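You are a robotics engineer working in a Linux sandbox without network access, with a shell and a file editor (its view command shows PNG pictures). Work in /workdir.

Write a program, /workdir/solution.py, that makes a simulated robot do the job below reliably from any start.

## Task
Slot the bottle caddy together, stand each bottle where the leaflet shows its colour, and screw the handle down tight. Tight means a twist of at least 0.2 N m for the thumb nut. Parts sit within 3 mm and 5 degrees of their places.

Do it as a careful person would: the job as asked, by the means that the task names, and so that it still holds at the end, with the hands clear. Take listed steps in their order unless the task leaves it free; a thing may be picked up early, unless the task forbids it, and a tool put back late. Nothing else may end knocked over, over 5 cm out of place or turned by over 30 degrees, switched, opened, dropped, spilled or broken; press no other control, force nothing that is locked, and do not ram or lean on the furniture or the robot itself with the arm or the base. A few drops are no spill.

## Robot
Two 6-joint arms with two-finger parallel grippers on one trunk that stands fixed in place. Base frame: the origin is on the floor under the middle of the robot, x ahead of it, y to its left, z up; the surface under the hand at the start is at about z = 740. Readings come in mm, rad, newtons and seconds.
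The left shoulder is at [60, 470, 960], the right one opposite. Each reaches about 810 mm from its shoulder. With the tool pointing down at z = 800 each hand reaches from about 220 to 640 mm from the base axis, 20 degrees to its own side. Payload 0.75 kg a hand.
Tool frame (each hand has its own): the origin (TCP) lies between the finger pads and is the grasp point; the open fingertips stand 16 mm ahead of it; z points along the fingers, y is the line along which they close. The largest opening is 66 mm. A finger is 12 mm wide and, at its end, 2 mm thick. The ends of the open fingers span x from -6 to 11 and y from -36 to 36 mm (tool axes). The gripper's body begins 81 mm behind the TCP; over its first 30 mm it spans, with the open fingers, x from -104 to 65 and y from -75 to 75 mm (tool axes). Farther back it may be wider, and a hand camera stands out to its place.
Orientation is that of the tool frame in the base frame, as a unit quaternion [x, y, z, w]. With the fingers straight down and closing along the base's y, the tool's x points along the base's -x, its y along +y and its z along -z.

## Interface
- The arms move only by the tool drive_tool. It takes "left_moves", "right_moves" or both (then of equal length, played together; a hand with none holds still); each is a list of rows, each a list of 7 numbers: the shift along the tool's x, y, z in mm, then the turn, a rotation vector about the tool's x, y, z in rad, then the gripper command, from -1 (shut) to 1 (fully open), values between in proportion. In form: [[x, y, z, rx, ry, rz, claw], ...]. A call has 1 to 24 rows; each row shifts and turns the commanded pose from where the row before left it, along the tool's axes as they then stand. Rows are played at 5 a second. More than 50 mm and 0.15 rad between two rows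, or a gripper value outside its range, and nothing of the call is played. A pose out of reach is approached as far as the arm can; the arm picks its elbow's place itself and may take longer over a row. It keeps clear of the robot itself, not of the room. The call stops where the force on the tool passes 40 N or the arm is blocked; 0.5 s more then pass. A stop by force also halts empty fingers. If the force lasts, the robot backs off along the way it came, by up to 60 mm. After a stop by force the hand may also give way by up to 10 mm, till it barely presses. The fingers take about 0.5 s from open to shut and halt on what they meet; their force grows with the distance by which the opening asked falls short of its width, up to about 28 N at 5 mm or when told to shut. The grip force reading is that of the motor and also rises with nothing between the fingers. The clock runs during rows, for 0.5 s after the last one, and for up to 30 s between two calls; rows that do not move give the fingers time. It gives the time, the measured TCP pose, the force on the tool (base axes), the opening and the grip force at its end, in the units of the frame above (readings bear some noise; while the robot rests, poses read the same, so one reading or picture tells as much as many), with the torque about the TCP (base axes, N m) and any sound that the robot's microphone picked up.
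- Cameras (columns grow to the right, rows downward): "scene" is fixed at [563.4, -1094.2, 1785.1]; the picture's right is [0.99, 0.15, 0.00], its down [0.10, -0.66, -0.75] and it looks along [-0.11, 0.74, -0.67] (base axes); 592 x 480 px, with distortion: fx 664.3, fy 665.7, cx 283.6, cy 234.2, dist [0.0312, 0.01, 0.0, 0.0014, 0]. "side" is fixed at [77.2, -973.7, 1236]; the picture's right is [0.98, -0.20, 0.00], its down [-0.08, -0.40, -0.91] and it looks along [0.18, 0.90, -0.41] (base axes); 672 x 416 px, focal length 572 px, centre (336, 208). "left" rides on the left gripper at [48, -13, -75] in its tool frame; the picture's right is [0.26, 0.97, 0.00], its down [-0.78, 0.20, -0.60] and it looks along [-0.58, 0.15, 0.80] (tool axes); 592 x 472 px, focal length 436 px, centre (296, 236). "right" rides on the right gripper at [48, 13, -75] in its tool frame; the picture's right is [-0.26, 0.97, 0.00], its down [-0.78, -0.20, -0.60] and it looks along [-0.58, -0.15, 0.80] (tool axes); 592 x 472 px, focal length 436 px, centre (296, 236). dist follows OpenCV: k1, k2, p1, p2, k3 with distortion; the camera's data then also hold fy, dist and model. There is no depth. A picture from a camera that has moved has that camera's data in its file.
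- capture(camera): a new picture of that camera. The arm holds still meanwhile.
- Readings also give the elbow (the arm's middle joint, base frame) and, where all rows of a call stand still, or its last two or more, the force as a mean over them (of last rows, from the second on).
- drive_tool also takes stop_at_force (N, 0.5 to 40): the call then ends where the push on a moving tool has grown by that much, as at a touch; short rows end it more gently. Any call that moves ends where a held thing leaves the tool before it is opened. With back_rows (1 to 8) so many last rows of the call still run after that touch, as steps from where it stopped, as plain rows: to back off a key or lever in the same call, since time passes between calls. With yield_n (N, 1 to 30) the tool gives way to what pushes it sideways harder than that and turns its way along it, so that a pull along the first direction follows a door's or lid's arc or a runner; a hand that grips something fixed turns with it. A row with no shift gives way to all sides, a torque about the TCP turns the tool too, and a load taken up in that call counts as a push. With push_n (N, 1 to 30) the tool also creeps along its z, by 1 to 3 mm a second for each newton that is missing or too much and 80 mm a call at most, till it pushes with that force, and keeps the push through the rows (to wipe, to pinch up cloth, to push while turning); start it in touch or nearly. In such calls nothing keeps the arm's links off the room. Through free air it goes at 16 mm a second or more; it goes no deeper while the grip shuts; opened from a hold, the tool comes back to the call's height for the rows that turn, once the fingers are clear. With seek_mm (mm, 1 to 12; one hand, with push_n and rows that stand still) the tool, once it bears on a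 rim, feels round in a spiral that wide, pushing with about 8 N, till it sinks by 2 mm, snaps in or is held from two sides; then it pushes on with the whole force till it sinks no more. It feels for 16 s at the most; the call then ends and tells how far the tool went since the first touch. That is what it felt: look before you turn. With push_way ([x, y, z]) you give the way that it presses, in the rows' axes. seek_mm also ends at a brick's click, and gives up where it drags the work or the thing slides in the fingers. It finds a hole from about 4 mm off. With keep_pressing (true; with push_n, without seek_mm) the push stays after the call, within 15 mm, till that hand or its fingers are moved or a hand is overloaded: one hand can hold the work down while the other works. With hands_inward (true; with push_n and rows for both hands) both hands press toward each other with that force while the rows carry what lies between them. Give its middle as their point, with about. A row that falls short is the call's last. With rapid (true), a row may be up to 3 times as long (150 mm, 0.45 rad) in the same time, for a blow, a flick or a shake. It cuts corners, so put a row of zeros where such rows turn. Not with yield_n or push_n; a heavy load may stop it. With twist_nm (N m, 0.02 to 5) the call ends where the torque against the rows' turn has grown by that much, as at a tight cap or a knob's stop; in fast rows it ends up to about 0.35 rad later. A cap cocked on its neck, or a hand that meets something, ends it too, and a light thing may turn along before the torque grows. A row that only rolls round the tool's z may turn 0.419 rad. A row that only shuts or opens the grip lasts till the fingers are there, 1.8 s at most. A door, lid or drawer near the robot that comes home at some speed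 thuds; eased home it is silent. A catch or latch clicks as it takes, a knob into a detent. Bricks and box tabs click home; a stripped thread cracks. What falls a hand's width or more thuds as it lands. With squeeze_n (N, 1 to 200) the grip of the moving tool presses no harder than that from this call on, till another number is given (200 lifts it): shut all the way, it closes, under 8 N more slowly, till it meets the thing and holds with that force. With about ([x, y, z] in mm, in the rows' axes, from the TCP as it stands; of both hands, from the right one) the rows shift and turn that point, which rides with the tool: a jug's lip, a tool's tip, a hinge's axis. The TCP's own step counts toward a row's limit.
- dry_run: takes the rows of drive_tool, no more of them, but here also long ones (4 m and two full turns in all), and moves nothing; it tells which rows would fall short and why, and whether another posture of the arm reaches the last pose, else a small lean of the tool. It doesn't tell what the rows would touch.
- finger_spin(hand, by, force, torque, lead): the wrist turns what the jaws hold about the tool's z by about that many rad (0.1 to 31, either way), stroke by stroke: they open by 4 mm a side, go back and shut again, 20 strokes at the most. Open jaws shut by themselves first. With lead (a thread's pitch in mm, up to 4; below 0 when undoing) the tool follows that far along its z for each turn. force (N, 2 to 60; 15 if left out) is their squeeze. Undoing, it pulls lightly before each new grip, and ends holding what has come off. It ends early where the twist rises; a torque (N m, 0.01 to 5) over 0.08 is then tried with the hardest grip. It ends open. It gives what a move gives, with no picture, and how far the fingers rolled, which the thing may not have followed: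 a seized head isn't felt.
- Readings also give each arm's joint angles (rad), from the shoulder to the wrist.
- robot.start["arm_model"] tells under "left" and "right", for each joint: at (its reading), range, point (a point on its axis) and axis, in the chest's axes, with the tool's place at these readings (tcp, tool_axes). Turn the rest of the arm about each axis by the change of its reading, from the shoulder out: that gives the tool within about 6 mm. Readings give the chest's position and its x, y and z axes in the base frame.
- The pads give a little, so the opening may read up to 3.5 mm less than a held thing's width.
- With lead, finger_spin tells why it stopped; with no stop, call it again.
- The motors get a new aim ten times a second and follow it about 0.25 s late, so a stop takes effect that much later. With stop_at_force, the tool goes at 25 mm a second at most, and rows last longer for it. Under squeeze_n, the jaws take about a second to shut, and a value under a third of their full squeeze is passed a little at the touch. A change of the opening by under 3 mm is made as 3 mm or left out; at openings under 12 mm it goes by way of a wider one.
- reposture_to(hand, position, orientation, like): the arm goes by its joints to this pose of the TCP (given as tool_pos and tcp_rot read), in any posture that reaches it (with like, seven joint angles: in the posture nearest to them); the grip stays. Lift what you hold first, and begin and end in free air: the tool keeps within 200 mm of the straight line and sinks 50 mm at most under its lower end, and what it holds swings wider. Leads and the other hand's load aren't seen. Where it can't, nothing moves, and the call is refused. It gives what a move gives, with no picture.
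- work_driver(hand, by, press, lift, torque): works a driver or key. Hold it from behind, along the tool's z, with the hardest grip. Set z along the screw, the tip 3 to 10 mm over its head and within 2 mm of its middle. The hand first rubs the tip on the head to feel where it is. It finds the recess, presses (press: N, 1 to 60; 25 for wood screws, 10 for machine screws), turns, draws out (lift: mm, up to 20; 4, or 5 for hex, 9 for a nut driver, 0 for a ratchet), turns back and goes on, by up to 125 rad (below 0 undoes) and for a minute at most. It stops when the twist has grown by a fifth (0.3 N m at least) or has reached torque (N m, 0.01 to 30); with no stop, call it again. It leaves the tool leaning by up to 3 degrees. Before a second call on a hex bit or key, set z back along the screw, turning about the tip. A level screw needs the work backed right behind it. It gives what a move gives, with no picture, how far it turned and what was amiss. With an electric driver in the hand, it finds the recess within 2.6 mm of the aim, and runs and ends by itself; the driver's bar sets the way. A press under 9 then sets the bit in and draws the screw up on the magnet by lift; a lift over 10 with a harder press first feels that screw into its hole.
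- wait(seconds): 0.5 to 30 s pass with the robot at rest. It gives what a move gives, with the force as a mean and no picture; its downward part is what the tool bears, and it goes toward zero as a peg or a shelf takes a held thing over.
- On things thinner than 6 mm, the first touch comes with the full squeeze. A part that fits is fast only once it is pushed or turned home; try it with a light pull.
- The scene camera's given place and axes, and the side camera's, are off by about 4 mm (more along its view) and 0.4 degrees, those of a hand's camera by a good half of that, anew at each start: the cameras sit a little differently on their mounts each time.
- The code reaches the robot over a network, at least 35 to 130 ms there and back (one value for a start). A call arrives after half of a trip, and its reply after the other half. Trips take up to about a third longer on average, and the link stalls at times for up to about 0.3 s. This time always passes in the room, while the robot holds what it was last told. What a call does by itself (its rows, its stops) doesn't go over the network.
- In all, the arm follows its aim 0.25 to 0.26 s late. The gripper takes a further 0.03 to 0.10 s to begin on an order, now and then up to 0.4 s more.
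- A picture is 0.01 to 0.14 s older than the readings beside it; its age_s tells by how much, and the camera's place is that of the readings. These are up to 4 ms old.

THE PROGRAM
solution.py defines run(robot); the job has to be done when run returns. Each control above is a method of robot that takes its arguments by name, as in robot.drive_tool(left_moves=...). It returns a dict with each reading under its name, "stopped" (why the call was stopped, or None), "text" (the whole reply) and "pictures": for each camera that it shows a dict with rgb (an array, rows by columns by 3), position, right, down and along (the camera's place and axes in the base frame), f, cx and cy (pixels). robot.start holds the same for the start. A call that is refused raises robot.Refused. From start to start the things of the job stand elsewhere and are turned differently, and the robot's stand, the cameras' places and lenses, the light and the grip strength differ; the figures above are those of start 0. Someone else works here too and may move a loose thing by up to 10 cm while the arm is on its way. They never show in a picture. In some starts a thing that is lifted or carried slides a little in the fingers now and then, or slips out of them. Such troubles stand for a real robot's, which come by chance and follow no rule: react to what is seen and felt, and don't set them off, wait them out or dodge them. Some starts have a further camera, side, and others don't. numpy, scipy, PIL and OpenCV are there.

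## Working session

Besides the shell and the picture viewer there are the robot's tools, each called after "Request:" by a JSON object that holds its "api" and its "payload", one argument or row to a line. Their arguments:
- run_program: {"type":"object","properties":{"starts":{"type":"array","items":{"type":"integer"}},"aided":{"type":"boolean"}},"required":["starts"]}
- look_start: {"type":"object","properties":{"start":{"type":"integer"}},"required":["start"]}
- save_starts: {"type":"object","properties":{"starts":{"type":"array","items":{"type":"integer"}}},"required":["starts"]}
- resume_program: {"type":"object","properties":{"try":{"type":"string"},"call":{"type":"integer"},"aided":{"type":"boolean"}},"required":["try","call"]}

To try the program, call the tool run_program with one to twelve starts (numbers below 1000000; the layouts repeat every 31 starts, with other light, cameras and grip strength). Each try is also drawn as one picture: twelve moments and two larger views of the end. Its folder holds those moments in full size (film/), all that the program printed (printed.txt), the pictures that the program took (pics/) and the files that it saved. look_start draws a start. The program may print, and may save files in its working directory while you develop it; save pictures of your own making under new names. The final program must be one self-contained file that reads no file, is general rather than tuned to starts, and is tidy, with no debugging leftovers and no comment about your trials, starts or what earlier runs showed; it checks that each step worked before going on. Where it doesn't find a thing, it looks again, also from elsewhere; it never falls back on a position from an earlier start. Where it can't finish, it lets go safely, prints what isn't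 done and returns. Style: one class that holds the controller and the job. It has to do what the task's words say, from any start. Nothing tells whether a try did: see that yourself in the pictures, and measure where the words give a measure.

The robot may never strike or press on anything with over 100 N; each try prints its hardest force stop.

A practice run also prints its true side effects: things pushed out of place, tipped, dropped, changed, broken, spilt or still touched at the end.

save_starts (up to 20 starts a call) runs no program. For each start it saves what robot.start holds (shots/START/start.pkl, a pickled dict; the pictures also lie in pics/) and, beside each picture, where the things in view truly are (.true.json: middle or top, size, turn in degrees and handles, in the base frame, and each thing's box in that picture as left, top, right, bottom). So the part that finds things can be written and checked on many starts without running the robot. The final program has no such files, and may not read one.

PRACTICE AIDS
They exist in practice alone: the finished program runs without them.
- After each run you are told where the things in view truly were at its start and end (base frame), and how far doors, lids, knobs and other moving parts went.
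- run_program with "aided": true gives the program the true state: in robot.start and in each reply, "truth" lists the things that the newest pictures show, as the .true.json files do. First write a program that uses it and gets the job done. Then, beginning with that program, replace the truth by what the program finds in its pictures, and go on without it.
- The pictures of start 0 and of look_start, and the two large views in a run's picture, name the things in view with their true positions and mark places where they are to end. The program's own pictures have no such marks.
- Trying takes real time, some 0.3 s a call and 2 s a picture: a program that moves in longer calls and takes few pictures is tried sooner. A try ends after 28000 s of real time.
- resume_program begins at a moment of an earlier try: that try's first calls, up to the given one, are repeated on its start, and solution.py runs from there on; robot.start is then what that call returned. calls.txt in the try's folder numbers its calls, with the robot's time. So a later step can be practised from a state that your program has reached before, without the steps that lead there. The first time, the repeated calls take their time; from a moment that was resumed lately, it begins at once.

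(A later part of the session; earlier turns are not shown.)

Request:
{"api": "run_program", "payload": {
  "starts": [134,142,133,150,147,129,136,128],
  "aided": true
}}

```text
start 134: the program ran to its end; ended at 2007 s after 1241 calls; force stops 0; side effects: none; picture: runs/033_start134/film.png
truly, at the start (base frame, mm): caddy frame middle [544.0, -16.0, 834.0], turned -166.0 degrees; side board middle [420.0, 315.0, 779.0], turned -116.0 degrees; side board middle [454.0, 298.0, 779.0], turned -116.0 degrees; middle board middle [488.0, 282.0, 779.0], turned -116.0 degrees; cross board middle [523.0, 265.0, 779.0], turned -116.0 degrees; cross board middle [557.0, 248.0, 779.0], turned -116.0 degrees; bitter stubby bottle middle [606.0, -218.0, 812.0], turned 76.0 degrees; bitter stubby bottle middle [304.0, -318.0, 812.0], turned 34.0 degrees; cider stubby bottle middle [308.0, -421.0, 812.0], turned 54.0 degrees; cider stubby bottle middle [564.0, -321.0, 812.0], turned -147.0 degrees; ginger stubby bottle middle [351.0, 96.0, 812.0], turned -43.0 degrees; ginger stubby bottle middle [340.0, -209.0, 812.0], turned -133.0 degrees; handle bar middle [715.0, 300.0, 747.0], turned 88.0 degrees; thumb nut middle [489.0, -181.0, 747.0], turned 78.0 degrees; thumb nut middle [412.0, -155.0, 747.0], turned 175.0 degrees; board stand middle [488.0, 282.0, 751.0], turned -116.0 degrees
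truly, at the end (base frame, mm): caddy frame middle [400.0, -138.0, 834.0], turned 130.0 degrees; side board middle [349.0, -182.0, 783.0], turned -50.0 degrees; side board middle [453.0, -95.0, 783.0], turned -50.0 degrees; middle board middle [400.0, -139.0, 783.0], turned -50.0 degrees; cross board middle [422.0, -164.0, 783.0], turned -140.0 degrees; cross board middle [379.0, -113.0, 783.0], turned 40.0 degrees; bitter stubby bottle middle [331.0, -108.0, 824.0], turned 156.0 degrees; bitter stubby bottle middle [471.0, -168.0, 824.0], turned -2.0 degrees; cider stubby bottle middle [426.0, -118.0, 824.0], turned 93.0 degrees; cider stubby bottle middle [377.0, -160.0, 824.0], turned -123.0 degrees; ginger stubby bottle middle [383.0, -64.0, 824.0], turned -107.0 degrees; ginger stubby bottle middle [419.0, -213.0, 824.0], turned -137.0 degrees; handle bar middle [400.0, -139.0, 912.0], turned 130.0 degrees; thumb nut middle [329.0, -53.0, 927.0], turned 162.0 degrees; thumb nut middle [472.0, -223.0, 927.0], turned 125.0 degrees
Trouble: can't find the cider
Trouble: the nut slipped out of the right hand
Trouble: the left arm can't bring the cross to its place
Trouble: the cross does not go into its place
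Trouble: the nut is not seen on its stud
Trouble: the nut is not seen on its stud
Trouble: the fingers miss the nut on its stud
The caddy is assembled, filled and screwed tight.
bottles -0.6,-1.0|-2.1,-2.2  -0.6,2.1|-1.4,1.2  -0.1,-0.1|-0.7,-0.4  3.2,-0.0|-0.6,-1.1  -1.6,-1.1|-1.7,-0.3  1.0,-0.8|-0.4,-0.5 twists [0.34, 0.31, 0.33]
calls 1241 looks 516 cpu 237

start 142: the program ran to its end; ended at 1722 s after 1023 calls; force stops 1, the hardest at 42 N; side effects: hb caddy thumb nut on the floor; picture: runs/033_start142/film.png
truly, at the start (base frame, mm): caddy frame middle [522.0, -112.0, 834.0], turned 42.0 degrees; side board middle [419.0, 234.0, 779.0], turned -88.0 degrees; side board middle [457.0, 235.0, 779.0], turned -88.0 degrees; middle board middle [495.0, 236.0, 779.0], turned -88.0 degrees; cross board middle [533.0, 238.0, 779.0], turned -88.0 degrees; cross board middle [571.0, 239.0, 779.0], turned -88.0 degrees; bitter stubby bottle middle [255.0, -361.0, 812.0], turned -132.0 degrees; bitter stubby bottle middle [583.0, -324.0, 812.0], turned 92.0 degrees; cider stubby bottle middle [362.0, -351.0, 812.0], turned 92.0 degrees; cider stubby bottle middle [326.0, -543.0, 812.0], turned 22.0 degrees; ginger stubby bottle middle [297.0, -239.0, 812.0], turned -57.0 degrees; ginger stubby bottle middle [487.0, -365.0, 812.0], turned -32.0 degrees; handle bar middle [623.0, 170.0, 747.0], turned -100.0 degrees; thumb nut middle [365.0, -10.0, 747.0], turned 106.0 degrees; thumb nut middle [500.0, 87.0, 747.0], turned -131.0 degrees; board stand middle [495.0, 236.0, 751.0], turned -88.0 degrees
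truly, at the end (base frame, mm): caddy frame middle [341.0, -51.0, 834.0], turned 81.0 degrees; side board middle [408.0, -62.0, 783.0], turned -100.0 degrees; side board middle [273.0, -40.0, 783.0], turned -100.0 degrees; middle board middle [341.0, -51.0, 783.0], turned -99.0 degrees; cross board middle [335.0, -85.0, 783.0], turned -10.0 degrees; cross board middle [346.0, -18.0, 783.0], turned -9.0 degrees; bitter stubby bottle middle [363.0, -123.0, 824.0], turned -64.0 degrees; bitter stubby bottle middle [319.0, 22.0, 824.0], turned 173.0 degrees; cider stubby bottle middle [375.0, -56.0, 824.0], turned 147.0 degrees; cider stubby bottle middle [306.0, -45.0, 824.0], turned 4.0 degrees; ginger stubby bottle middle [296.0, -110.0, 824.0], turned 73.0 degrees; ginger stubby bottle middle [385.0, 12.0, 824.0], turned 23.0 degrees; handle bar middle [342.0, -52.0, 912.0], turned -99.0 degrees; thumb nut middle [706.0, -219.0, 7.0], turned 159.0 degrees; thumb nut middle [359.0, 58.0, 927.0], turned 139.0 degrees
Trouble: the right arm was stopped
Trouble: the right arm was stopped on its way
Trouble: the handle slipped out of the left hand
Trouble: the nut slipped out of the right hand
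Trouble: can't find the nut
Trouble: can't find the nut
Trouble: can't find the nut
Trouble: can't find the nut
Not in place: nut.
bottles -0.1,1.6|0.5,1.5  0.5,0.1|0.4,-0.4  1.4,-1.0|0.7,-0.9  0.9,1.2|0.3,1.0  2.0,0.4|2.7,1.2  1.3,1.2|1.1,0.4 twists [0.35]
calls 1023 looks 421 cpu 190

start 133: the program ran to its end; ended at 1641 s after 1025 calls; force stops 0; side effects: none; picture: runs/033_start133/film.png
truly, at the start (base frame, mm): caddy frame middle [508.0, -108.0, 834.0], turned -176.0 degrees; side board middle [408.0, 200.0, 779.0], turned -108.0 degrees; side board middle [444.0, 188.0, 779.0], turned -108.0 degrees; middle board middle [480.0, 176.0, 779.0], turned -108.0 degrees; cross board middle [516.0, 164.0, 779.0], turned -108.0 degrees; cross board middle [552.0, 152.0, 779.0], turned -108.0 degrees; bitter stubby bottle middle [539.0, -546.0, 812.0], turned 107.0 degrees; bitter stubby bottle middle [591.0, -304.0, 812.0], turned 60.0 degrees; cider stubby bottle middle [338.0, -463.0, 812.0], turned -120.0 degrees; cider stubby bottle middle [477.0, -318.0, 812.0], turned -93.0 degrees; ginger stubby bottle middle [566.0, -444.0, 812.0], turned -106.0 degrees; ginger stubby bottle middle [390.0, -562.0, 812.0], turned -36.0 degrees; handle bar middle [683.0, 285.0, 747.0], turned -90.0 degrees; thumb nut middle [352.0, -292.0, 747.0], turned -87.0 degrees; thumb nut middle [348.0, 53.0, 747.0], turned 40.0 degrees; board stand middle [480.0, 176.0, 751.0], turned -108.0 degrees
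truly, at the end (base frame, mm): caddy frame middle [401.0, -52.0, 834.0], turned 108.0 degrees; side board middle [336.0, -73.0, 783.0], turned -72.0 degrees; side board middle [465.0, -31.0, 783.0], turned -71.0 degrees; middle board middle [401.0, -52.0, 783.0], turned -72.0 degrees; cross board middle [411.0, -84.0, 783.0], turned -162.0 degrees; cross board middle [390.0, -20.0, 783.0], turned -162.0 degrees; bitter stubby bottle middle [453.0, -105.0, 824.0], turned -176.0 degrees; bitter stubby bottle middle [347.0, 5.0, 824.0], turned 148.0 degrees; cider stubby bottle middle [369.0, -62.0, 824.0], turned -88.0 degrees; cider stubby bottle middle [434.0, -40.0, 824.0], turned -45.0 degrees; ginger stubby bottle middle [411.0, 24.0, 824.0], turned -58.0 degrees; ginger stubby bottle middle [386.0, -125.0, 824.0], turned -63.0 degrees; handle bar middle [401.0, -52.0, 912.0], turned -71.0 degrees; thumb nut middle [436.0, -158.0, 927.0], turned -157.0 degrees; thumb nut middle [366.0, 53.0, 927.0], turned -39.0 degrees
Trouble: the handle does not go into its place
The caddy is assembled, filled and screwed tight.
bottles -1.0,-0.9|0.4,-0.5  2.0,0.4|1.2,-1.1  2.8,-1.8|2.9,-0.3  1.7,0.0|1.5,0.9  5.1,4.9|3.2,2.8  -1.9,3.1|1.2,1.0 twists [0.31, 0.29, 0.31, 0.32, 0.31, 0.27, 0.27, 0.27, 0.29, 0.34]
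calls 1025 looks 371 cpu 188

start 150: the program ran to its end; ended at 1371 s after 828 calls; force stops 0; side effects: none; picture: runs/033_start150/film.png
truly, at the start (base frame, mm): caddy frame middle [488.0, 70.0, 834.0], turned -16.0 degrees; side board middle [450.0, 305.0, 779.0], turned -94.0 degrees; side board middle [488.0, 302.0, 779.0], turned -94.0 degrees; middle board middle [526.0, 300.0, 779.0], turned -94.0 degrees; cross board middle [564.0, 298.0, 779.0], turned -94.0 degrees; cross board middle [602.0, 295.0, 779.0], turned -94.0 degrees; bitter stubby bottle middle [299.0, -364.0, 812.0], turned -110.0 degrees; bitter stubby bottle middle [525.0, -100.0, 812.0], turned 72.0 degrees; cider stubby bottle middle [588.0, -326.0, 812.0], turned 128.0 degrees; cider stubby bottle middle [312.0, -199.0, 812.0], turned 161.0 degrees; ginger stubby bottle middle [504.0, -410.0, 812.0], turned -105.0 degrees; ginger stubby bottle middle [464.0, -197.0, 812.0], turned 93.0 degrees; handle bar middle [684.0, 281.0, 747.0], turned 90.0 degrees; thumb nut middle [285.0, -116.0, 747.0], turned -11.0 degrees; thumb nut middle [380.0, -120.0, 747.0], turned 28.0 degrees; drain disc middle [307.0, -934.0, 749.0], turned -103.0 degrees
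truly, at the end (base frame, mm): caddy frame middle [339.0, -142.0, 834.0], turned 89.0 degrees; side board middle [270.0, -140.0, 783.0], turned 89.0 degrees; side board middle [407.0, -143.0, 783.0], turned 90.0 degrees; middle board middle [338.0, -141.0, 783.0], turned 89.0 degrees; cross board middle [339.0, -108.0, 783.0], turned -1.0 degrees; cross board middle [338.0, -175.0, 783.0], turned -1.0 degrees; bitter stubby bottle middle [371.0, -209.0, 824.0], turned -35.0 degrees; bitter stubby bottle middle [306.0, -72.0, 824.0], turned 148.0 degrees; cider stubby bottle middle [304.0, -142.0, 824.0], turned 158.0 degrees; cider stubby bottle middle [374.0, -141.0, 824.0], turned 176.0 degrees; ginger stubby bottle middle [375.0, -76.0, 824.0], turned 0.0 degrees; ginger stubby bottle middle [304.0, -209.0, 824.0], turned -156.0 degrees; handle bar middle [339.0, -142.0, 912.0], turned 89.0 degrees; thumb nut middle [338.0, -253.0, 927.0], turned 66.0 degrees; thumb nut middle [340.0, -31.0, 927.0], turned 112.0 degrees
Trouble: the nut is not seen on its stud
The caddy is assembled, filled and screwed tight.
bottles -0.2,1.6|-1.6,1.0  1.1,-0.2|0.6,-1.0  -1.2,-3.7|-1.6,-0.8  -1.7,1.2|-1.4,-0.2  1.8,0.7|1.4,0.8  0.9,1.3|-0.4,0.2 twists [0.34, 0.34]
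calls 828 looks 316 cpu 170

start 147: the program ran to its end; ended at 1485 s after 880 calls; force stops 0; side effects: none; picture: runs/033_start147/film.png
truly, at the start (base frame, mm): caddy frame middle [597.0, -43.0, 834.0], turned 12.0 degrees; side board middle [343.0, 158.0, 779.0], turned -75.0 degrees; side board middle [380.0, 168.0, 779.0], turned -75.0 degrees; middle board middle [417.0, 178.0, 779.0], turned -75.0 degrees; cross board middle [453.0, 188.0, 779.0], turned -75.0 degrees; cross board middle [490.0, 198.0, 779.0], turned -75.0 degrees; bitter stubby bottle middle [464.0, -306.0, 812.0], turned 142.0 degrees; bitter stubby bottle middle [694.0, -224.0, 812.0], turned -142.0 degrees; cider stubby bottle middle [564.0, -212.0, 812.0], turned 172.0 degrees; cider stubby bottle middle [663.0, -465.0, 812.0], turned -95.0 degrees; ginger stubby bottle middle [405.0, -144.0, 812.0], turned 168.0 degrees; ginger stubby bottle middle [439.0, -508.0, 812.0], turned -74.0 degrees; handle bar middle [558.0, 312.0, 747.0], turned 90.0 degrees; thumb nut middle [358.0, 11.0, 747.0], turned -129.0 degrees; thumb nut middle [559.0, 128.0, 747.0], turned 157.0 degrees; board stand middle [417.0, 178.0, 751.0], turned -75.0 degrees
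truly, at the end (base frame, mm): caddy frame middle [374.0, -50.0, 834.0], turned 89.0 degrees; side board middle [441.0, -52.0, 783.0], turned -91.0 degrees; side board middle [305.0, -49.0, 783.0], turned -91.0 degrees; middle board middle [374.0, -51.0, 783.0], turned -91.0 degrees; cross board middle [374.0, -17.0, 783.0], turned -1.0 degrees; cross board middle [373.0, -85.0, 783.0], turned -1.0 degrees; bitter stubby bottle middle [408.0, -119.0, 824.0], turned -158.0 degrees; bitter stubby bottle middle [341.0, 19.0, 824.0], turned -67.0 degrees; cider stubby bottle middle [407.0, -51.0, 824.0], turned -142.0 degrees; cider stubby bottle middle [340.0, -49.0, 824.0], turned -80.0 degrees; ginger stubby bottle middle [512.0, -551.0, 767.0], turned 140.0 degrees; ginger stubby bottle middle [410.0, 18.0, 824.0], turned -45.0 degrees; handle bar middle [558.0, 312.0, 747.0], turned 90.0 degrees; thumb nut middle [375.0, -421.0, 747.0], turned -114.0 degrees; thumb nut middle [559.0, 128.0, 747.0], turned 157.0 degrees
Trouble: the ginger slipped out of the right hand
Trouble: can't find the ginger
Trouble: can't find the ginger
Trouble: can't find the ginger
Trouble: can't find the ginger
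Trouble: can't find the ginger
Not in place: ginger, handle, nut, nut.
bottles 1.8,-0.8|0.4,-1.0  -1.3,0.1|-0.4,-0.0  0.4,-1.3|0.4,1.2  -0.4,0.5|-0.4,-0.2  -0.6,1.0|-0.6,0.8 twists []
calls 880 looks 369 cpu 195

start 129: the program ran to its end; ended at 1547 s after 919 calls; force stops 0; side effects: none; picture: runs/033_start129/film.png
truly, at the start (base frame, mm): caddy frame middle [489.0, -120.0, 834.0], turned -104.0 degrees; side board middle [393.0, 230.0, 779.0], turned -117.0 degrees; side board middle [427.0, 212.0, 779.0], turned -117.0 degrees; middle board middle [461.0, 195.0, 779.0], turned -117.0 degrees; cross board middle [494.0, 177.0, 779.0], turned -117.0 degrees; cross board middle [528.0, 160.0, 779.0], turned -117.0 degrees; bitter stubby bottle middle [346.0, -399.0, 812.0], turned 112.0 degrees; bitter stubby bottle middle [407.0, -545.0, 812.0], turned 81.0 degrees; cider stubby bottle middle [632.0, -310.0, 812.0], turned 176.0 degrees; cider stubby bottle middle [633.0, -189.0, 812.0], turned -72.0 degrees; ginger stubby bottle middle [364.0, -287.0, 812.0], turned -156.0 degrees; ginger stubby bottle middle [269.0, -517.0, 812.0], turned 3.0 degrees; handle bar middle [649.0, 214.0, 747.0], turned 91.0 degrees; thumb nut middle [356.0, -138.0, 747.0], turned 60.0 degrees; thumb nut middle [339.0, -193.0, 747.0], turned 153.0 degrees; board stand middle [461.0, 195.0, 751.0], turned -117.0 degrees
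truly, at the end (base frame, mm): caddy frame middle [390.0, -151.0, 834.0], turned -68.0 degrees; side board middle [327.0, -176.0, 783.0], turned -68.0 degrees; side board middle [453.0, -125.0, 783.0], turned -68.0 degrees; middle board middle [390.0, -151.0, 783.0], turned -68.0 degrees; cross board middle [378.0, -120.0, 783.0], turned 22.0 degrees; cross board middle [402.0, -182.0, 783.0], turned 22.0 degrees; bitter stubby bottle middle [333.0, -100.0, 824.0], turned -151.0 degrees; bitter stubby bottle middle [446.0, -200.0, 824.0], turned 178.0 degrees; cider stubby bottle middle [423.0, -137.0, 824.0], turned -162.0 degrees; cider stubby bottle middle [359.0, -162.0, 824.0], turned -65.0 degrees; ginger stubby bottle middle [383.0, -227.0, 824.0], turned 154.0 degrees; ginger stubby bottle middle [396.0, -74.0, 824.0], turned 25.0 degrees; handle bar middle [390.0, -152.0, 912.0], turned 112.0 degrees; thumb nut middle [349.0, -48.0, 927.0], turned -96.0 degrees; thumb nut middle [432.0, -254.0, 927.0], turned -97.0 degrees
Trouble: the right arm can't lift the cider
Trouble: the ginger slipped out of the right hand
Trouble: the nut slipped out of the right hand
Trouble: the nut slipped out of the right hand
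The caddy is assembled, filled and screwed tight.
bottles 0.6,1.5|-0.6,1.8  -1.5,1.6|-1.4,1.1  -2.5,-1.1|-1.6,-0.4  -0.2,0.4|-0.6,0.3  -1.8,-0.5|-1.1,0.4  -0.5,-1.3|-0.2,-1.0 twists [0.38, 0.46]
calls 919 looks 339 cpu 146

start 136: the program ran to its end; ended at 1176 s after 738 calls; force stops 0; side effects: none; picture: runs/033_start136/film.png
truly, at the start (base frame, mm): caddy frame middle [580.0, -68.0, 834.0], turned 169.0 degrees; side board middle [256.0, 169.0, 779.0], turned -78.0 degrees; side board middle [294.0, 177.0, 779.0], turned -78.0 degrees; middle board middle [331.0, 185.0, 779.0], turned -78.0 degrees; cross board middle [368.0, 193.0, 779.0], turned -78.0 degrees; cross board middle [405.0, 201.0, 779.0], turned -78.0 degrees; bitter stubby bottle middle [521.0, -304.0, 812.0], turned -12.0 degrees; bitter stubby bottle middle [576.0, -436.0, 812.0], turned -153.0 degrees; cider stubby bottle middle [405.0, -528.0, 812.0], turned 26.0 degrees; cider stubby bottle middle [420.0, -231.0, 812.0], turned -3.0 degrees; ginger stubby bottle middle [369.0, 11.0, 812.0], turned 62.0 degrees; ginger stubby bottle middle [346.0, -304.0, 812.0], turned -86.0 degrees; handle bar middle [513.0, 294.0, 747.0], turned 99.0 degrees; thumb nut middle [246.0, -248.0, 747.0], turned 130.0 degrees; thumb nut middle [287.0, -378.0, 747.0], turned -172.0 degrees; board stand middle [331.0, 185.0, 751.0], turned -78.0 degrees
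truly, at the end (base frame, mm): caddy frame middle [364.0, -95.0, 834.0], turned 149.0 degrees; side board middle [399.0, -36.0, 783.0], turned -31.0 degrees; side board middle [330.0, -154.0, 783.0], turned -31.0 degrees; middle board middle [364.0, -95.0, 783.0], turned -30.0 degrees; cross board middle [336.0, -78.0, 783.0], turned -120.0 degrees; cross board middle [394.0, -112.0, 783.0], turned -121.0 degrees; bitter stubby bottle middle [440.0, -100.0, 824.0], turned -27.0 degrees; bitter stubby bottle middle [289.0, -90.0, 824.0], turned -18.0 degrees; cider stubby bottle middle [383.0, -66.0, 824.0], turned 86.0 degrees; cider stubby bottle middle [347.0, -124.0, 824.0], turned 42.0 degrees; ginger stubby bottle middle [322.0, -30.0, 824.0], turned 76.0 degrees; ginger stubby bottle middle [405.0, -158.0, 824.0], turned -72.0 degrees; handle bar middle [365.0, -95.0, 912.0], turned 150.0 degrees; thumb nut middle [460.0, -151.0, 927.0], turned 127.0 degrees; thumb nut middle [269.0, -38.0, 927.0], turned 162.0 degrees; board stand middle [333.0, 186.0, 751.0], turned -78.0 degrees
The caddy is assembled, filled and screwed tight.
bottles -0.2,-0.5|-0.4,-0.4  -2.3,0.1|-1.4,-0.6  -0.4,-0.5|-1.1,0.3  1.0,-1.9|0.3,-0.9  -0.3,1.6|0.4,-1.1  1.4,-0.4|1.5,-0.1 twists [0.3, 0.29, 0.34, 0.34]
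calls 738 looks 272 cpu 138

start 128: the program ran to its end; ended at 977 s after 538 calls; force stops 0; side effects: none; picture: runs/033_start128/film.png
truly, at the start (base frame, mm): caddy frame middle [441.0, 127.0, 834.0], turned -101.0 degrees; side board middle [227.0, 393.0, 779.0], turned -104.0 degrees; side board middle [264.0, 384.0, 779.0], turned -104.0 degrees; middle board middle [301.0, 374.0, 779.0], turned -104.0 degrees; cross board middle [338.0, 365.0, 779.0], turned -104.0 degrees; cross board middle [375.0, 356.0, 779.0], turned -104.0 degrees; bitter stubby bottle middle [367.0, -205.0, 812.0], turned 100.0 degrees; bitter stubby bottle middle [478.0, -244.0, 812.0], turned -34.0 degrees; cider stubby bottle middle [549.0, -341.0, 812.0], turned 87.0 degrees; cider stubby bottle middle [642.0, -108.0, 812.0], turned -162.0 degrees; ginger stubby bottle middle [495.0, -94.0, 812.0], turned 154.0 degrees; ginger stubby bottle middle [320.0, -96.0, 812.0], turned 140.0 degrees; handle bar middle [460.0, 425.0, 747.0], turned 103.0 degrees; thumb nut middle [236.0, 83.0, 747.0], turned 137.0 degrees; thumb nut middle [306.0, -211.0, 747.0], turned -15.0 degrees; board stand middle [301.0, 374.0, 751.0], turned -104.0 degrees
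truly, at the end (base frame, mm): caddy frame middle [398.0, 122.0, 834.0], turned -82.0 degrees; side board middle [226.0, 393.0, 779.0], turned -104.0 degrees; side board middle [465.0, 132.0, 783.0], turned -82.0 degrees; middle board middle [398.0, 122.0, 783.0], turned -82.0 degrees; cross board middle [336.0, 366.0, 779.0], turned -104.0 degrees; cross board middle [373.0, 357.0, 779.0], turned -104.0 degrees; bitter stubby bottle middle [367.0, -334.0, 812.0], turned 101.0 degrees; bitter stubby bottle middle [478.0, -244.0, 812.0], turned -34.0 degrees; cider stubby bottle middle [508.0, -433.0, 767.0], turned 167.0 degrees; cider stubby bottle middle [642.0, -108.0, 812.0], turned -162.0 degrees; ginger stubby bottle middle [572.0, -353.0, 812.0], turned 123.0 degrees; ginger stubby bottle middle [448.0, -422.0, 812.0], turned 115.0 degrees; handle bar middle [460.0, 425.0, 747.0], turned 103.0 degrees; thumb nut middle [236.0, 83.0, 747.0], turned 137.0 degrees; thumb nut middle [306.0, -211.0, 747.0], turned -15.0 degrees; board stand middle [299.0, 375.0, 751.0], turned -104.0 degrees
Trouble: the side is not in its place
Trouble: the side is not in its place
Trouble: the side is not in its place
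Trouble: the side is not in its place
Trouble: the side is not in its place
Not in place: side, cross, cross, cider, cider, bitter, bitter, ginger, ginger, handle, nut, nut.
bottles  twists []
calls 538 looks 170 cpu 142
```

```bash
cd /workdir && ls runs | tail -12 && wc -l src/* && cat src/h_job.py
```

```text
031_start93
031_start94
031_start96
032_start93
033_start128
033_start129
033_start133
033_start134
033_start136
033_start142
033_start147
033_start150
   167 src/a_geometry.py
   244 src/b_shapes.py
   276 src/c_vision.py
   359 src/d_filter.py
   222 src/e_looking.py
   213 src/f_motion.py
   208 src/g_choosing.py
   394 src/h_job.py
  2083 total

    # ------------------------------------------------------------ handling things

    def reparent(self, thing, parent, spread):
        self.anchor(thing, parent, (inv(self.where(parent)) if parent else np.eye(4)) @ self.where(thing), spread)

    def relocate(self, thing, view):
        """Finds a thing that is not where it was thought to be."""
        thing = self.stand if thing.parent is self.stand else thing
        last, views = self.where(thing), [view]
        if self.face(view.hand, [(thing, last)], distances=(400, 480), leans=(-20, -5, 10)):
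            views.append(self.snap(view.hand))
        if not self.find(thing, views):
            self.survey()

    def take_hold(self, hand, thing, grip):
        """Shuts the fingers on a thing, with a look at it first. False if it has moved or escaped them."""
        how = HANDLING[thing.kind]
        expected = self.where(thing) @ grip
        self.venture = (hand, expected)
        self.rest(OTHER[hand])
        self.set_claw(hand, how.opening)
        self.travel(hand, expected @ pose(z=-how.back))
        self.arms[hand].way_out = (self.tool(hand), how.opening)
        self.loosen(thing, 0.2 * self.play(thing))
        view = self.look(hand)
        if thing not in view.seen:
            self.relocate(thing, view)
            return False
        if norm(step_between(expected, self.where(thing) @ grip) * IN_MM) > 4:
            self.move(hand, self.where(thing) @ grip @ pose(z=13 - how.back))
            self.look(hand)
        if self.move(hand, self.where(thing) @ grip, 10):
            self.set_claw(hand, 0)
            if self.holds(hand, thing):
                return True
        self.snags.append(self.venture)
        self.let_go(hand, thing.kind)
        return False

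    def holds(self, hand, thing):
        return HANDLING[thing.kind].width - 4.5 < self.width(hand) < HANDLING[thing.kind].opening - 4

    def let_go(self, hand, kind):
        """Opens the fingers and lifts them clear."""
        self.arms[hand].held = None
        self.set_claw(hand, HANDLING[kind].opening)
        tool = self.tool(hand)
        self.move(hand, tool @ pose(z=-HANDLING[kind].back) if kind == "frame" else raised(tool, RETREAT), 10)

    def attach(self, hand, thing, grip):
        """Notes that a thing is now held; the pads have centred it, and have squared it unless it is a bottle."""
        free = thing.kind in BOTTLES
        off = step_between(grip, inv(self.where(thing)) @ self.tool(hand)) * [1, 0, 1, free, 1, free]
        self.anchor(thing, hand, inv(squared(thing.kind, grip) @ step_pose(off)), upright(thing.kind, 0, 0.6 * grip[0, 1]))
        self.loosen(thing, 0.3 * self.play(thing))
        self.arms[hand].held = thing

    def pick(self, plan):
        """Grips a thing and lifts it, and notes where it can be put back. False if it was not got hold of."""
        hand, arm, thing = plan.hand, self.arms[plan.hand], plan.thing
        if not self.take_hold(hand, thing, plan.grip):
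            return False
        tool = self.tool(hand, arm.goal)
        path, local = lifting(arm, thing, tool), thing.local @ plan.grip @ inv(squared(thing.kind, plan.grip))
        if thing.parent is not self.frame or thing.kind == "nut":
            thing.home = spot_for(thing.kind, thing.parent, pose(*(path[-1] - tool)[:2, 3]) @ local)
        self.attach(hand, thing, plan.grip)
        arm.way_out = (path[-1], HANDLING[thing.kind].opening)
        if not self.move(hand, path, 10):
            raise RuntimeError(f"the {hand} arm can't lift the {thing.kind}")
        self.watch(hand, [hand])
        return True

    def check_load(self, hand):
        arm = self.arms[hand]
        if arm.held and not self.holds(hand, arm.held):
            thing, arm.held = arm.held, None
            self.reparent(thing, None, 0)
            thing.lost, self.venture = True, None
            arm.way_out = (raised(self.tool(hand), RETREAT), HANDLING[thing.kind].opening)
            raise RuntimeError(f"the {thing.kind} slipped out of the {hand} hand")

    def misfit(self, thing, at):
        """How far a thing's lower ends lie beside and above those of a pose, at the most."""
        ends = np.outer((-1, 1), (0 if thing.shape.round else thing.shape.high[0], 0, 0))
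        misses = [carry(inv(at @ turn) @ self.where(thing), ends) - ends for turn in (np.eye(4), pose(yaw=np.pi))]
        miss = min(misses, key=norm)
        return norm(miss[:, :2], axis=1).max(), miss[:, 2].max()

    def jostle_frame(self, shift):
        self.loosen(self.frame, np.diag(np.square([shift, shift, 0, 0, 0, shift / 100])))

    def watch(self, hand, hands):
        """Looks at a held thing, which may have shifted in the fingers, with some hands."""
        self.check_load(hand)
        self.loosen(self.arms[hand].held, 0.1 * self.play(self.arms[hand].held))
        self.jostle_frame(0.3)
        for each in hands:
            self.look(each)

    def approach(self, hand, seat):
        """Carries a held thing to above a seat, and gives the turn in which it is to go in."""
        thing = self.arms[hand].held
        for _, turn in self.ways(hand, thing, inv(thing.local), seat, 60, self.tool(hand), 8)[:5]:
            self.venture = (hand, self.where(seat) @ turn @ inv(thing.local))
            if self.try_travel(hand, raised(self.venture[1], seat.entry)):
                self.arms[hand].way_out = (self.tool(hand), HANDLING[thing.kind].opening)
                return turn
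        raise RuntimeError(f"the {hand} arm can't bring the {thing.kind} to its place")

    def lower(self, hand, seat, turn, stops, hands):
        """Takes a held thing down from stop to stop, and back up by one where it catches.

        Each stop is come to from above, also to aim anew, as the joints' friction is then always the same.
        """
        thing, index, aims, at = self.arms[hand].held, 0, 0, turn
        for _ in range(30):
            if seat.parent and seat.parent.misses > 1:
                raise RuntimeError(f"the {seat.parent.kind} is not where it was")
            height, allowed = stops[index]
            path = [raised(self.where(seat) @ at, height or -3) @ inv(thing.local)]
            if height and (self.tool(hand) - path[0])[2, 3] < 5:
                path.insert(0, raised(path[0], 10))
            if not self.move(hand, path, 7, np.zeros(3)):
                raise RuntimeError(f"the {hand} arm was stopped")
            self.watch(hand, hands)
            beside, above = self.misfit(thing, raised(self.where(seat) @ at, height))
            if index and above > (5.5 if height else allowed):
                index, aims = index - 1, 0
                at = pose(*self.rng.normal(0, 0.3 * stops[index][1], 2)) @ turn
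            elif height == 0:
                return
            else:
                self.trim(hand)
                index, aims = (index, aims + 1) if beside > allowed and aims < 4 else (index + 1, 0)
        raise RuntimeError(f"the {thing.kind} does not go into its place")

    def leave(self, hand, seat, turn, hands):
        """Lets go of a thing that rests in a seat, and tells whether it is seen there."""
        thing, at = self.arms[hand].held, self.where(seat) @ turn
        at[:2, 3] = self.where(thing)[:2, 3]
        self.anchor(thing, None, at, 0)
        self.reparent(thing, seat.parent, 0)
        self.loosen(thing, 0.5 * self.play(thing))
        self.let_go(hand, thing.kind)
        return any([thing in self.look(each).seen for each in hands])

    def deliver(self, hand, seat):
        """Carries a held thing to a seat and leaves it there; where it has to fit, the other hand watches."""
        thing, hands = self.arms[hand].held, [hand]
        turn = self.approach(hand, seat)
        if seat.parent:
            at, root = self.where(seat) @ turn, self.arms[hand].root
            beside = arm_parts(hand, root, inverse(root, at @ inv(thing.local)), self.width(hand))
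            sights = [(thing, raised(at, seat.stops[0][0])), (thing, at), (seat.parent, self.where(seat.parent))]
            if self.face(OTHER[hand], sights, beside=beside):
                hands.insert(0, OTHER[hand])
            self.watch(hand, hands)
        self.lower(hand, seat, turn, seat.stops, hands)
        if thing.kind == "nut" and seat.parent:
            self.arms[hand].held = None
            self.anchor(thing, self.frame, seat.local, upright("nut", 0.3, 0))
            return self.screw(hand, thing)
        grip = inv(thing.local)
        seen = self.leave(hand, seat, turn, hands)
        for _ in range(4 if thing.kind in BOTTLES and seat.parent else 0):
            if not seen or self.misfit(thing, self.where(seat))[0] < 2:
                break
            seen = self.centre(hand, thing, seat, turn, grip, hands)
        return seen

    def centre(self, hand, thing, seat, turn, grip, hands):
        """Moves a bottle to the middle of its cell, lifting it only just."""
        grip = min((grips(thing.kind).turns[:, None] @ grips(thing.kind).tools).reshape(-1, 4, 4), key=lambda tool: stride(tool, grip))
        self.move(hand, self.where(thing) @ grip, 10)
        self.set_claw(hand, 0)
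        self.attach(hand, thing, grip)
        self.lower(hand, seat, turn, seat.stops[-2:], [])
        return self.leave(hand, seat, turn, hands)

    def regrip(self, hand, nut, aside=0):
        """Opens the fingers, turns them back, and shuts them on a nut on its stud, the wrist's axis aside from its own."""
        self.set_claw(hand, HANDLING["nut"].opening)
        self.roll(hand, -STROKE)
        self.jostle_frame(1)
        if nut not in self.look(hand).seen and nut.misses > 1:
            raise RuntimeError("the nut is not seen on its stud")
        at, grip = self.where(nut), grips("nut").tools[0]
        self.move(hand, at @ pose(yaw=heading(inv(at) @ self.tool(hand)) - heading(grip)) @ grip @ pose(aside), 10)
        self.set_claw(hand, 0)
        if self.width(hand) < HANDLING["nut"].width / 2:
            raise RuntimeError("the fingers miss the nut on its stud")

    def twist(self, hand):
        """Turns a gripped nut on in small steps while the pads stay on it, and gives the greatest twist that was read."""
        width, most = self.width(hand), 0
        for _ in range(13):
            self.roll(hand, self.arms[hand].goal[5] + 0.05, 0.03)
            most = max(most, abs(self.reading[f"{hand}_moment"][2]))
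            if most > FIRM or self.width(hand) < width - 1.5:
                break
        return most

    def run_down(self, hand, nut):
        """Turns a nut that is gripped on its stud stroke by stroke till it is down, and gives the twist on it."""
        for _ in range(14):
            start = self.joints(hand)[5]
            free = self.roll(hand, STROKE, twist_nm=0.1)
            sunk = (self.joints(hand)[5] - start) * PITCH / (2 * np.pi)
            nut.local = raised(nut.local, max(-sunk, HANDLE_TOP - nut.local[2, 3]))
            self.loosen(nut, np.diag([0, 0, 0.5, 0, 0, 0]))
            self.regrip(hand, nut)
            twist = 0 if free else self.twist(hand)
            if twist > SNUG:
                return twist
        raise RuntimeError("the nut does not run down")

    def screw(self, hand, nut):
        """Screws a gripped nut down, lets go of it, and tells whether it is down and tight.

        Where the pads slip too soon, they grip off its middle, so that their edges catch in the knurl.
        """
        self.rest(OTHER[hand])
        twist = self.run_down(hand, nut)
        for aside in (0, 0, 1.5, 2.5, 2, 3):
            if twist <= FIRM:
                self.regrip(hand, nut, aside)
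                twist = max(twist, self.twist(hand))
        self.let_go(hand, "nut")
        return nut in self.look(hand).seen and nut.local[2, 3] < HANDLE_TOP + 2 and twist > TIGHT

    def park(self, thing, seats, keep_out=()):
        """Moves a thing to a free place on the table, if it can; a bottle that bars the way to it goes first."""
        for _ in range(4):
            plan, spot = self.choose_spot(thing, seats, keep_out)
            if plan is None:
                at, root = self.where(thing), self.arms[self.nearer(thing)].root
                before = pose(*60 * unit((root - at)[:2, 3])) @ at
                bars = [other for other in self.loose(*BOTTLES) if outreach(before, self.where(other)) < 150
                        and (thing.kind not in BOTTLES or outreach(root, self.where(other)) < outreach(root, at))]
                if not any(self.park(other, self.open_seats(other.kind), [*keep_out, (thing.shape, before, 130)])
                           for other in sorted(bars, key=lambda other: outreach(before, self.where(other)))):
                    break
            elif self.pick(plan):
                self.deliver(plan.hand, spot)
                return True
        return False

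    def open_seats(self, *kinds):
        return [seat for seat in self.seats if seat.kind in kinds and seat.thing is None]

    def in_the_way(self, frames, sites):
        """The zone that the frame needs on its way through some poses and at some sites, and the things in it."""
        zone = [(shape_of("berth"), at, gap) for poses, gap in ((frames, 25), (sites, ELBOW_ROOM + 10)) for at in poses]
        things = []
        for thing in self.loose(*BOTTLES) + self.loose("handle", "nut"):
            gaps, need = self.berth_gaps(thing, frames), ELBOW_ROOM * (thing.kind in BOTTLES)
            if gaps.min() < min(gaps[0] - 3, 20) or self.berth_gaps(thing, sites).min() < need:
                things.append(thing)
        return zone, things

    def drag(self, hand, grip, path):
        """Pulls the frame along by one wall, then looks where it has got to."""
        if not self.take_hold(hand, self.frame, grip):
            return
        arm, tools = self.arms[hand], self.where(self.frame) @ inv(path[0]) @ path @ grip
        self.follow(hand, [inverse(arm.root, tool) for tool in tools], 4 * unit((tools[-1] - tools[0])[:3, 3]))
        arm.goal, arm.way = self.joints(hand), np.zeros(6)
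        self.follow(hand, [self.true_joints(hand)], np.zeros(3))
        at = self.tool(hand) @ inv(grip)
        self.anchor(self.frame, None, pose(*at[:2, 3], TABLE, heading(at)), upright("frame", 8, 0.08))
        self.let_go(hand, "frame")
        self.look(hand)
        if self.face(hand, [(self.frame, self.where(self.frame))], distances=(340, 420)):
            view = self.look(hand)
            if self.frame not in view.seen:
                self.relocate(self.frame, view)

    def foresee(self, terrain, later, drags):
        """The poses through which the frame goes by some drags and in the later stages, and where it is worked on."""
        frames, sites = [self.where(self.frame)], []
        for stage in (*later, None):
            frames += [at for _, path in drags for at in path[2::2]]
            sites.append(frames[-1])
            drags = next(iter(drag_plans(terrain, *stage, frames[-1])), []) if stage else []
        return np.array(frames), np.array(sites)

    def make_workplace(self):
        """Brings the frame to where the arms reach the seats that are next to be filled, and clears the table round it."""
        terrain = self.terrain()
        stage, *later = self.stage_charts(terrain)
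        for count in range(10):
            for drags in (*drag_plans(terrain, *stage, self.where(self.frame), 2 + count / 2), []):
                hold = drags and self.choose_drag(*drags[0], self.in_the_way(*self.foresee(terrain, [], drags))[1])
                if hold:
                    break
            frames, sites = self.foresee(terrain, later, drags)
            (zone, things), self.site = self.in_the_way(frames, sites), sites[-1]
            for thing in things:
                self.park(thing, self.open_seats(thing.kind), zone)
            if not drags:
                return
            hold = self.choose_drag(*drags[0], [])
            if hold:
                self.drag(*hold, drags[0][1])

    def fill(self, seat):
        """One attempt to get a part into a seat, by way of the table where that is much easier."""
        inside = [thing for thing in self.loose() if thing.parent is self.frame and self.at_seat(thing, seat)]
        things, around = inside or self.loose(seat.kind), [(shape_of("berth"), self.where(self.frame), 45)]
        if not things:
            raise RuntimeError(f"can't find the {seat.kind}")
        plan = self.choose(things, seat) if things[0].kind == seat.kind else None
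        if seat.kind not in BOARDS:
            thing = plan.thing if plan else min(things, key=lambda thing: outreach(self.where(thing), self.where(seat)))
            least = self.ease(seat.kind, self.where(seat), seat).min()
            if plan is None or (plan.cost > least + 11 and not thing.home):
                if self.park(thing, [seat] if thing.kind == seat.kind else self.open_seats(thing.kind), around):
                    return
        if plan is None:
            raise RuntimeError(f"no hand can take the {seat.kind} to its place")
        if inside and seat.kind == "nut":
            done = self.take_hold(plan.hand, plan.thing, plan.grip) and self.screw(plan.hand, plan.thing)
        else:
            done = self.pick(plan) and self.deliver(plan.hand, seat)
        if done and (np.array(self.misfit(plan.thing, self.where(seat))) < (2.5, 2)).all():
            seat.thing = plan.thing

    def assemble(self):
        """Fills the seats that are still open, in the leaflet's order."""
        for kinds in STAGES:
            if self.open_seats(*kinds) and not any(thing.parent for thing in self.known(*BOTTLES)):
                self.make_workplace()
            for kind in kinds:
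                for _ in range(8):
                    if any(thing.misses > 2 and not thing.parent for thing in self.known(*BOTTLES)):
                        self.survey()
                    if self.open_seats(kind):
                        self.fill(max(self.open_seats(kind), key=lambda seat: self.where(seat)[0, 3]))
                if self.open_seats(kind):
                    raise RuntimeError(f"the {kind} is not in its place")

    def recover(self):
        """Notes where something has failed, takes the hands out, and puts back what one of them still holds."""
        if self.venture:
            self.snags.append(self.venture)
        for hand, arm in self.arms.items():
            if self.load(hand) > 1 and outreach(arm.root, self.tool(hand)) > arm.reach - 25:
                arm.reach -= 20
            if arm.way_out:
                outside, opening = arm.way_out
                self.set_claw(hand, 0 if arm.held else opening)
                self.move(hand, pose_of(self.tool(hand)[:3, :3], outside[:3, 3]), 10)
            if arm.held:
                self.rest(OTHER[hand])
                self.deliver(hand, arm.held.home)
        self.venture = None

    def withdraw(self, hand):
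        """Lowers what a hand still holds till it bears on something, lets go, and takes the hand clear."""
        thing = self.arms[hand].held
        if thing:
            self.move(hand, raised(self.tool(hand), TABLE - self.where(thing)[2, 3]), 5, np.zeros(3), stop_at_force=15)
            self.let_go(hand, thing.kind)
        self.rest(hand)

    def attempt(self, step, *arguments):
        """Tells whether a step went through, and prints the trouble if it didn't."""
        try:
            step(*arguments)
        except (RuntimeError, self.robot.Refused) as trouble:
            print(f"Trouble: {trouble}")
            return False
        return True

    def work(self):
        """Does the job. After a trouble it looks anew and goes on, till several troubles come with no progress."""
        setbacks, left = [], None
        while left != [] and setbacks.count(left) < 5:
            if self.attempt(self.recover) and self.attempt(self.survey, not setbacks):
                self.seats = self.seats or self.make_seats()
                self.attempt(self.assemble)
            left = [seat.kind for seat in self.open_seats(*HANDLING)] if self.seats else ["all parts"]
            setbacks.append(left)
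        if left:
            self.attempt(self.recover)
        for hand in HANDS * 2:
            self.attempt(self.withdraw, hand)
        print(f"Not in place: {', '.join(left)}." if left else "The caddy is assembled, filled and screwed tight.")


def run(robot):
    Caddy(robot).work()
```

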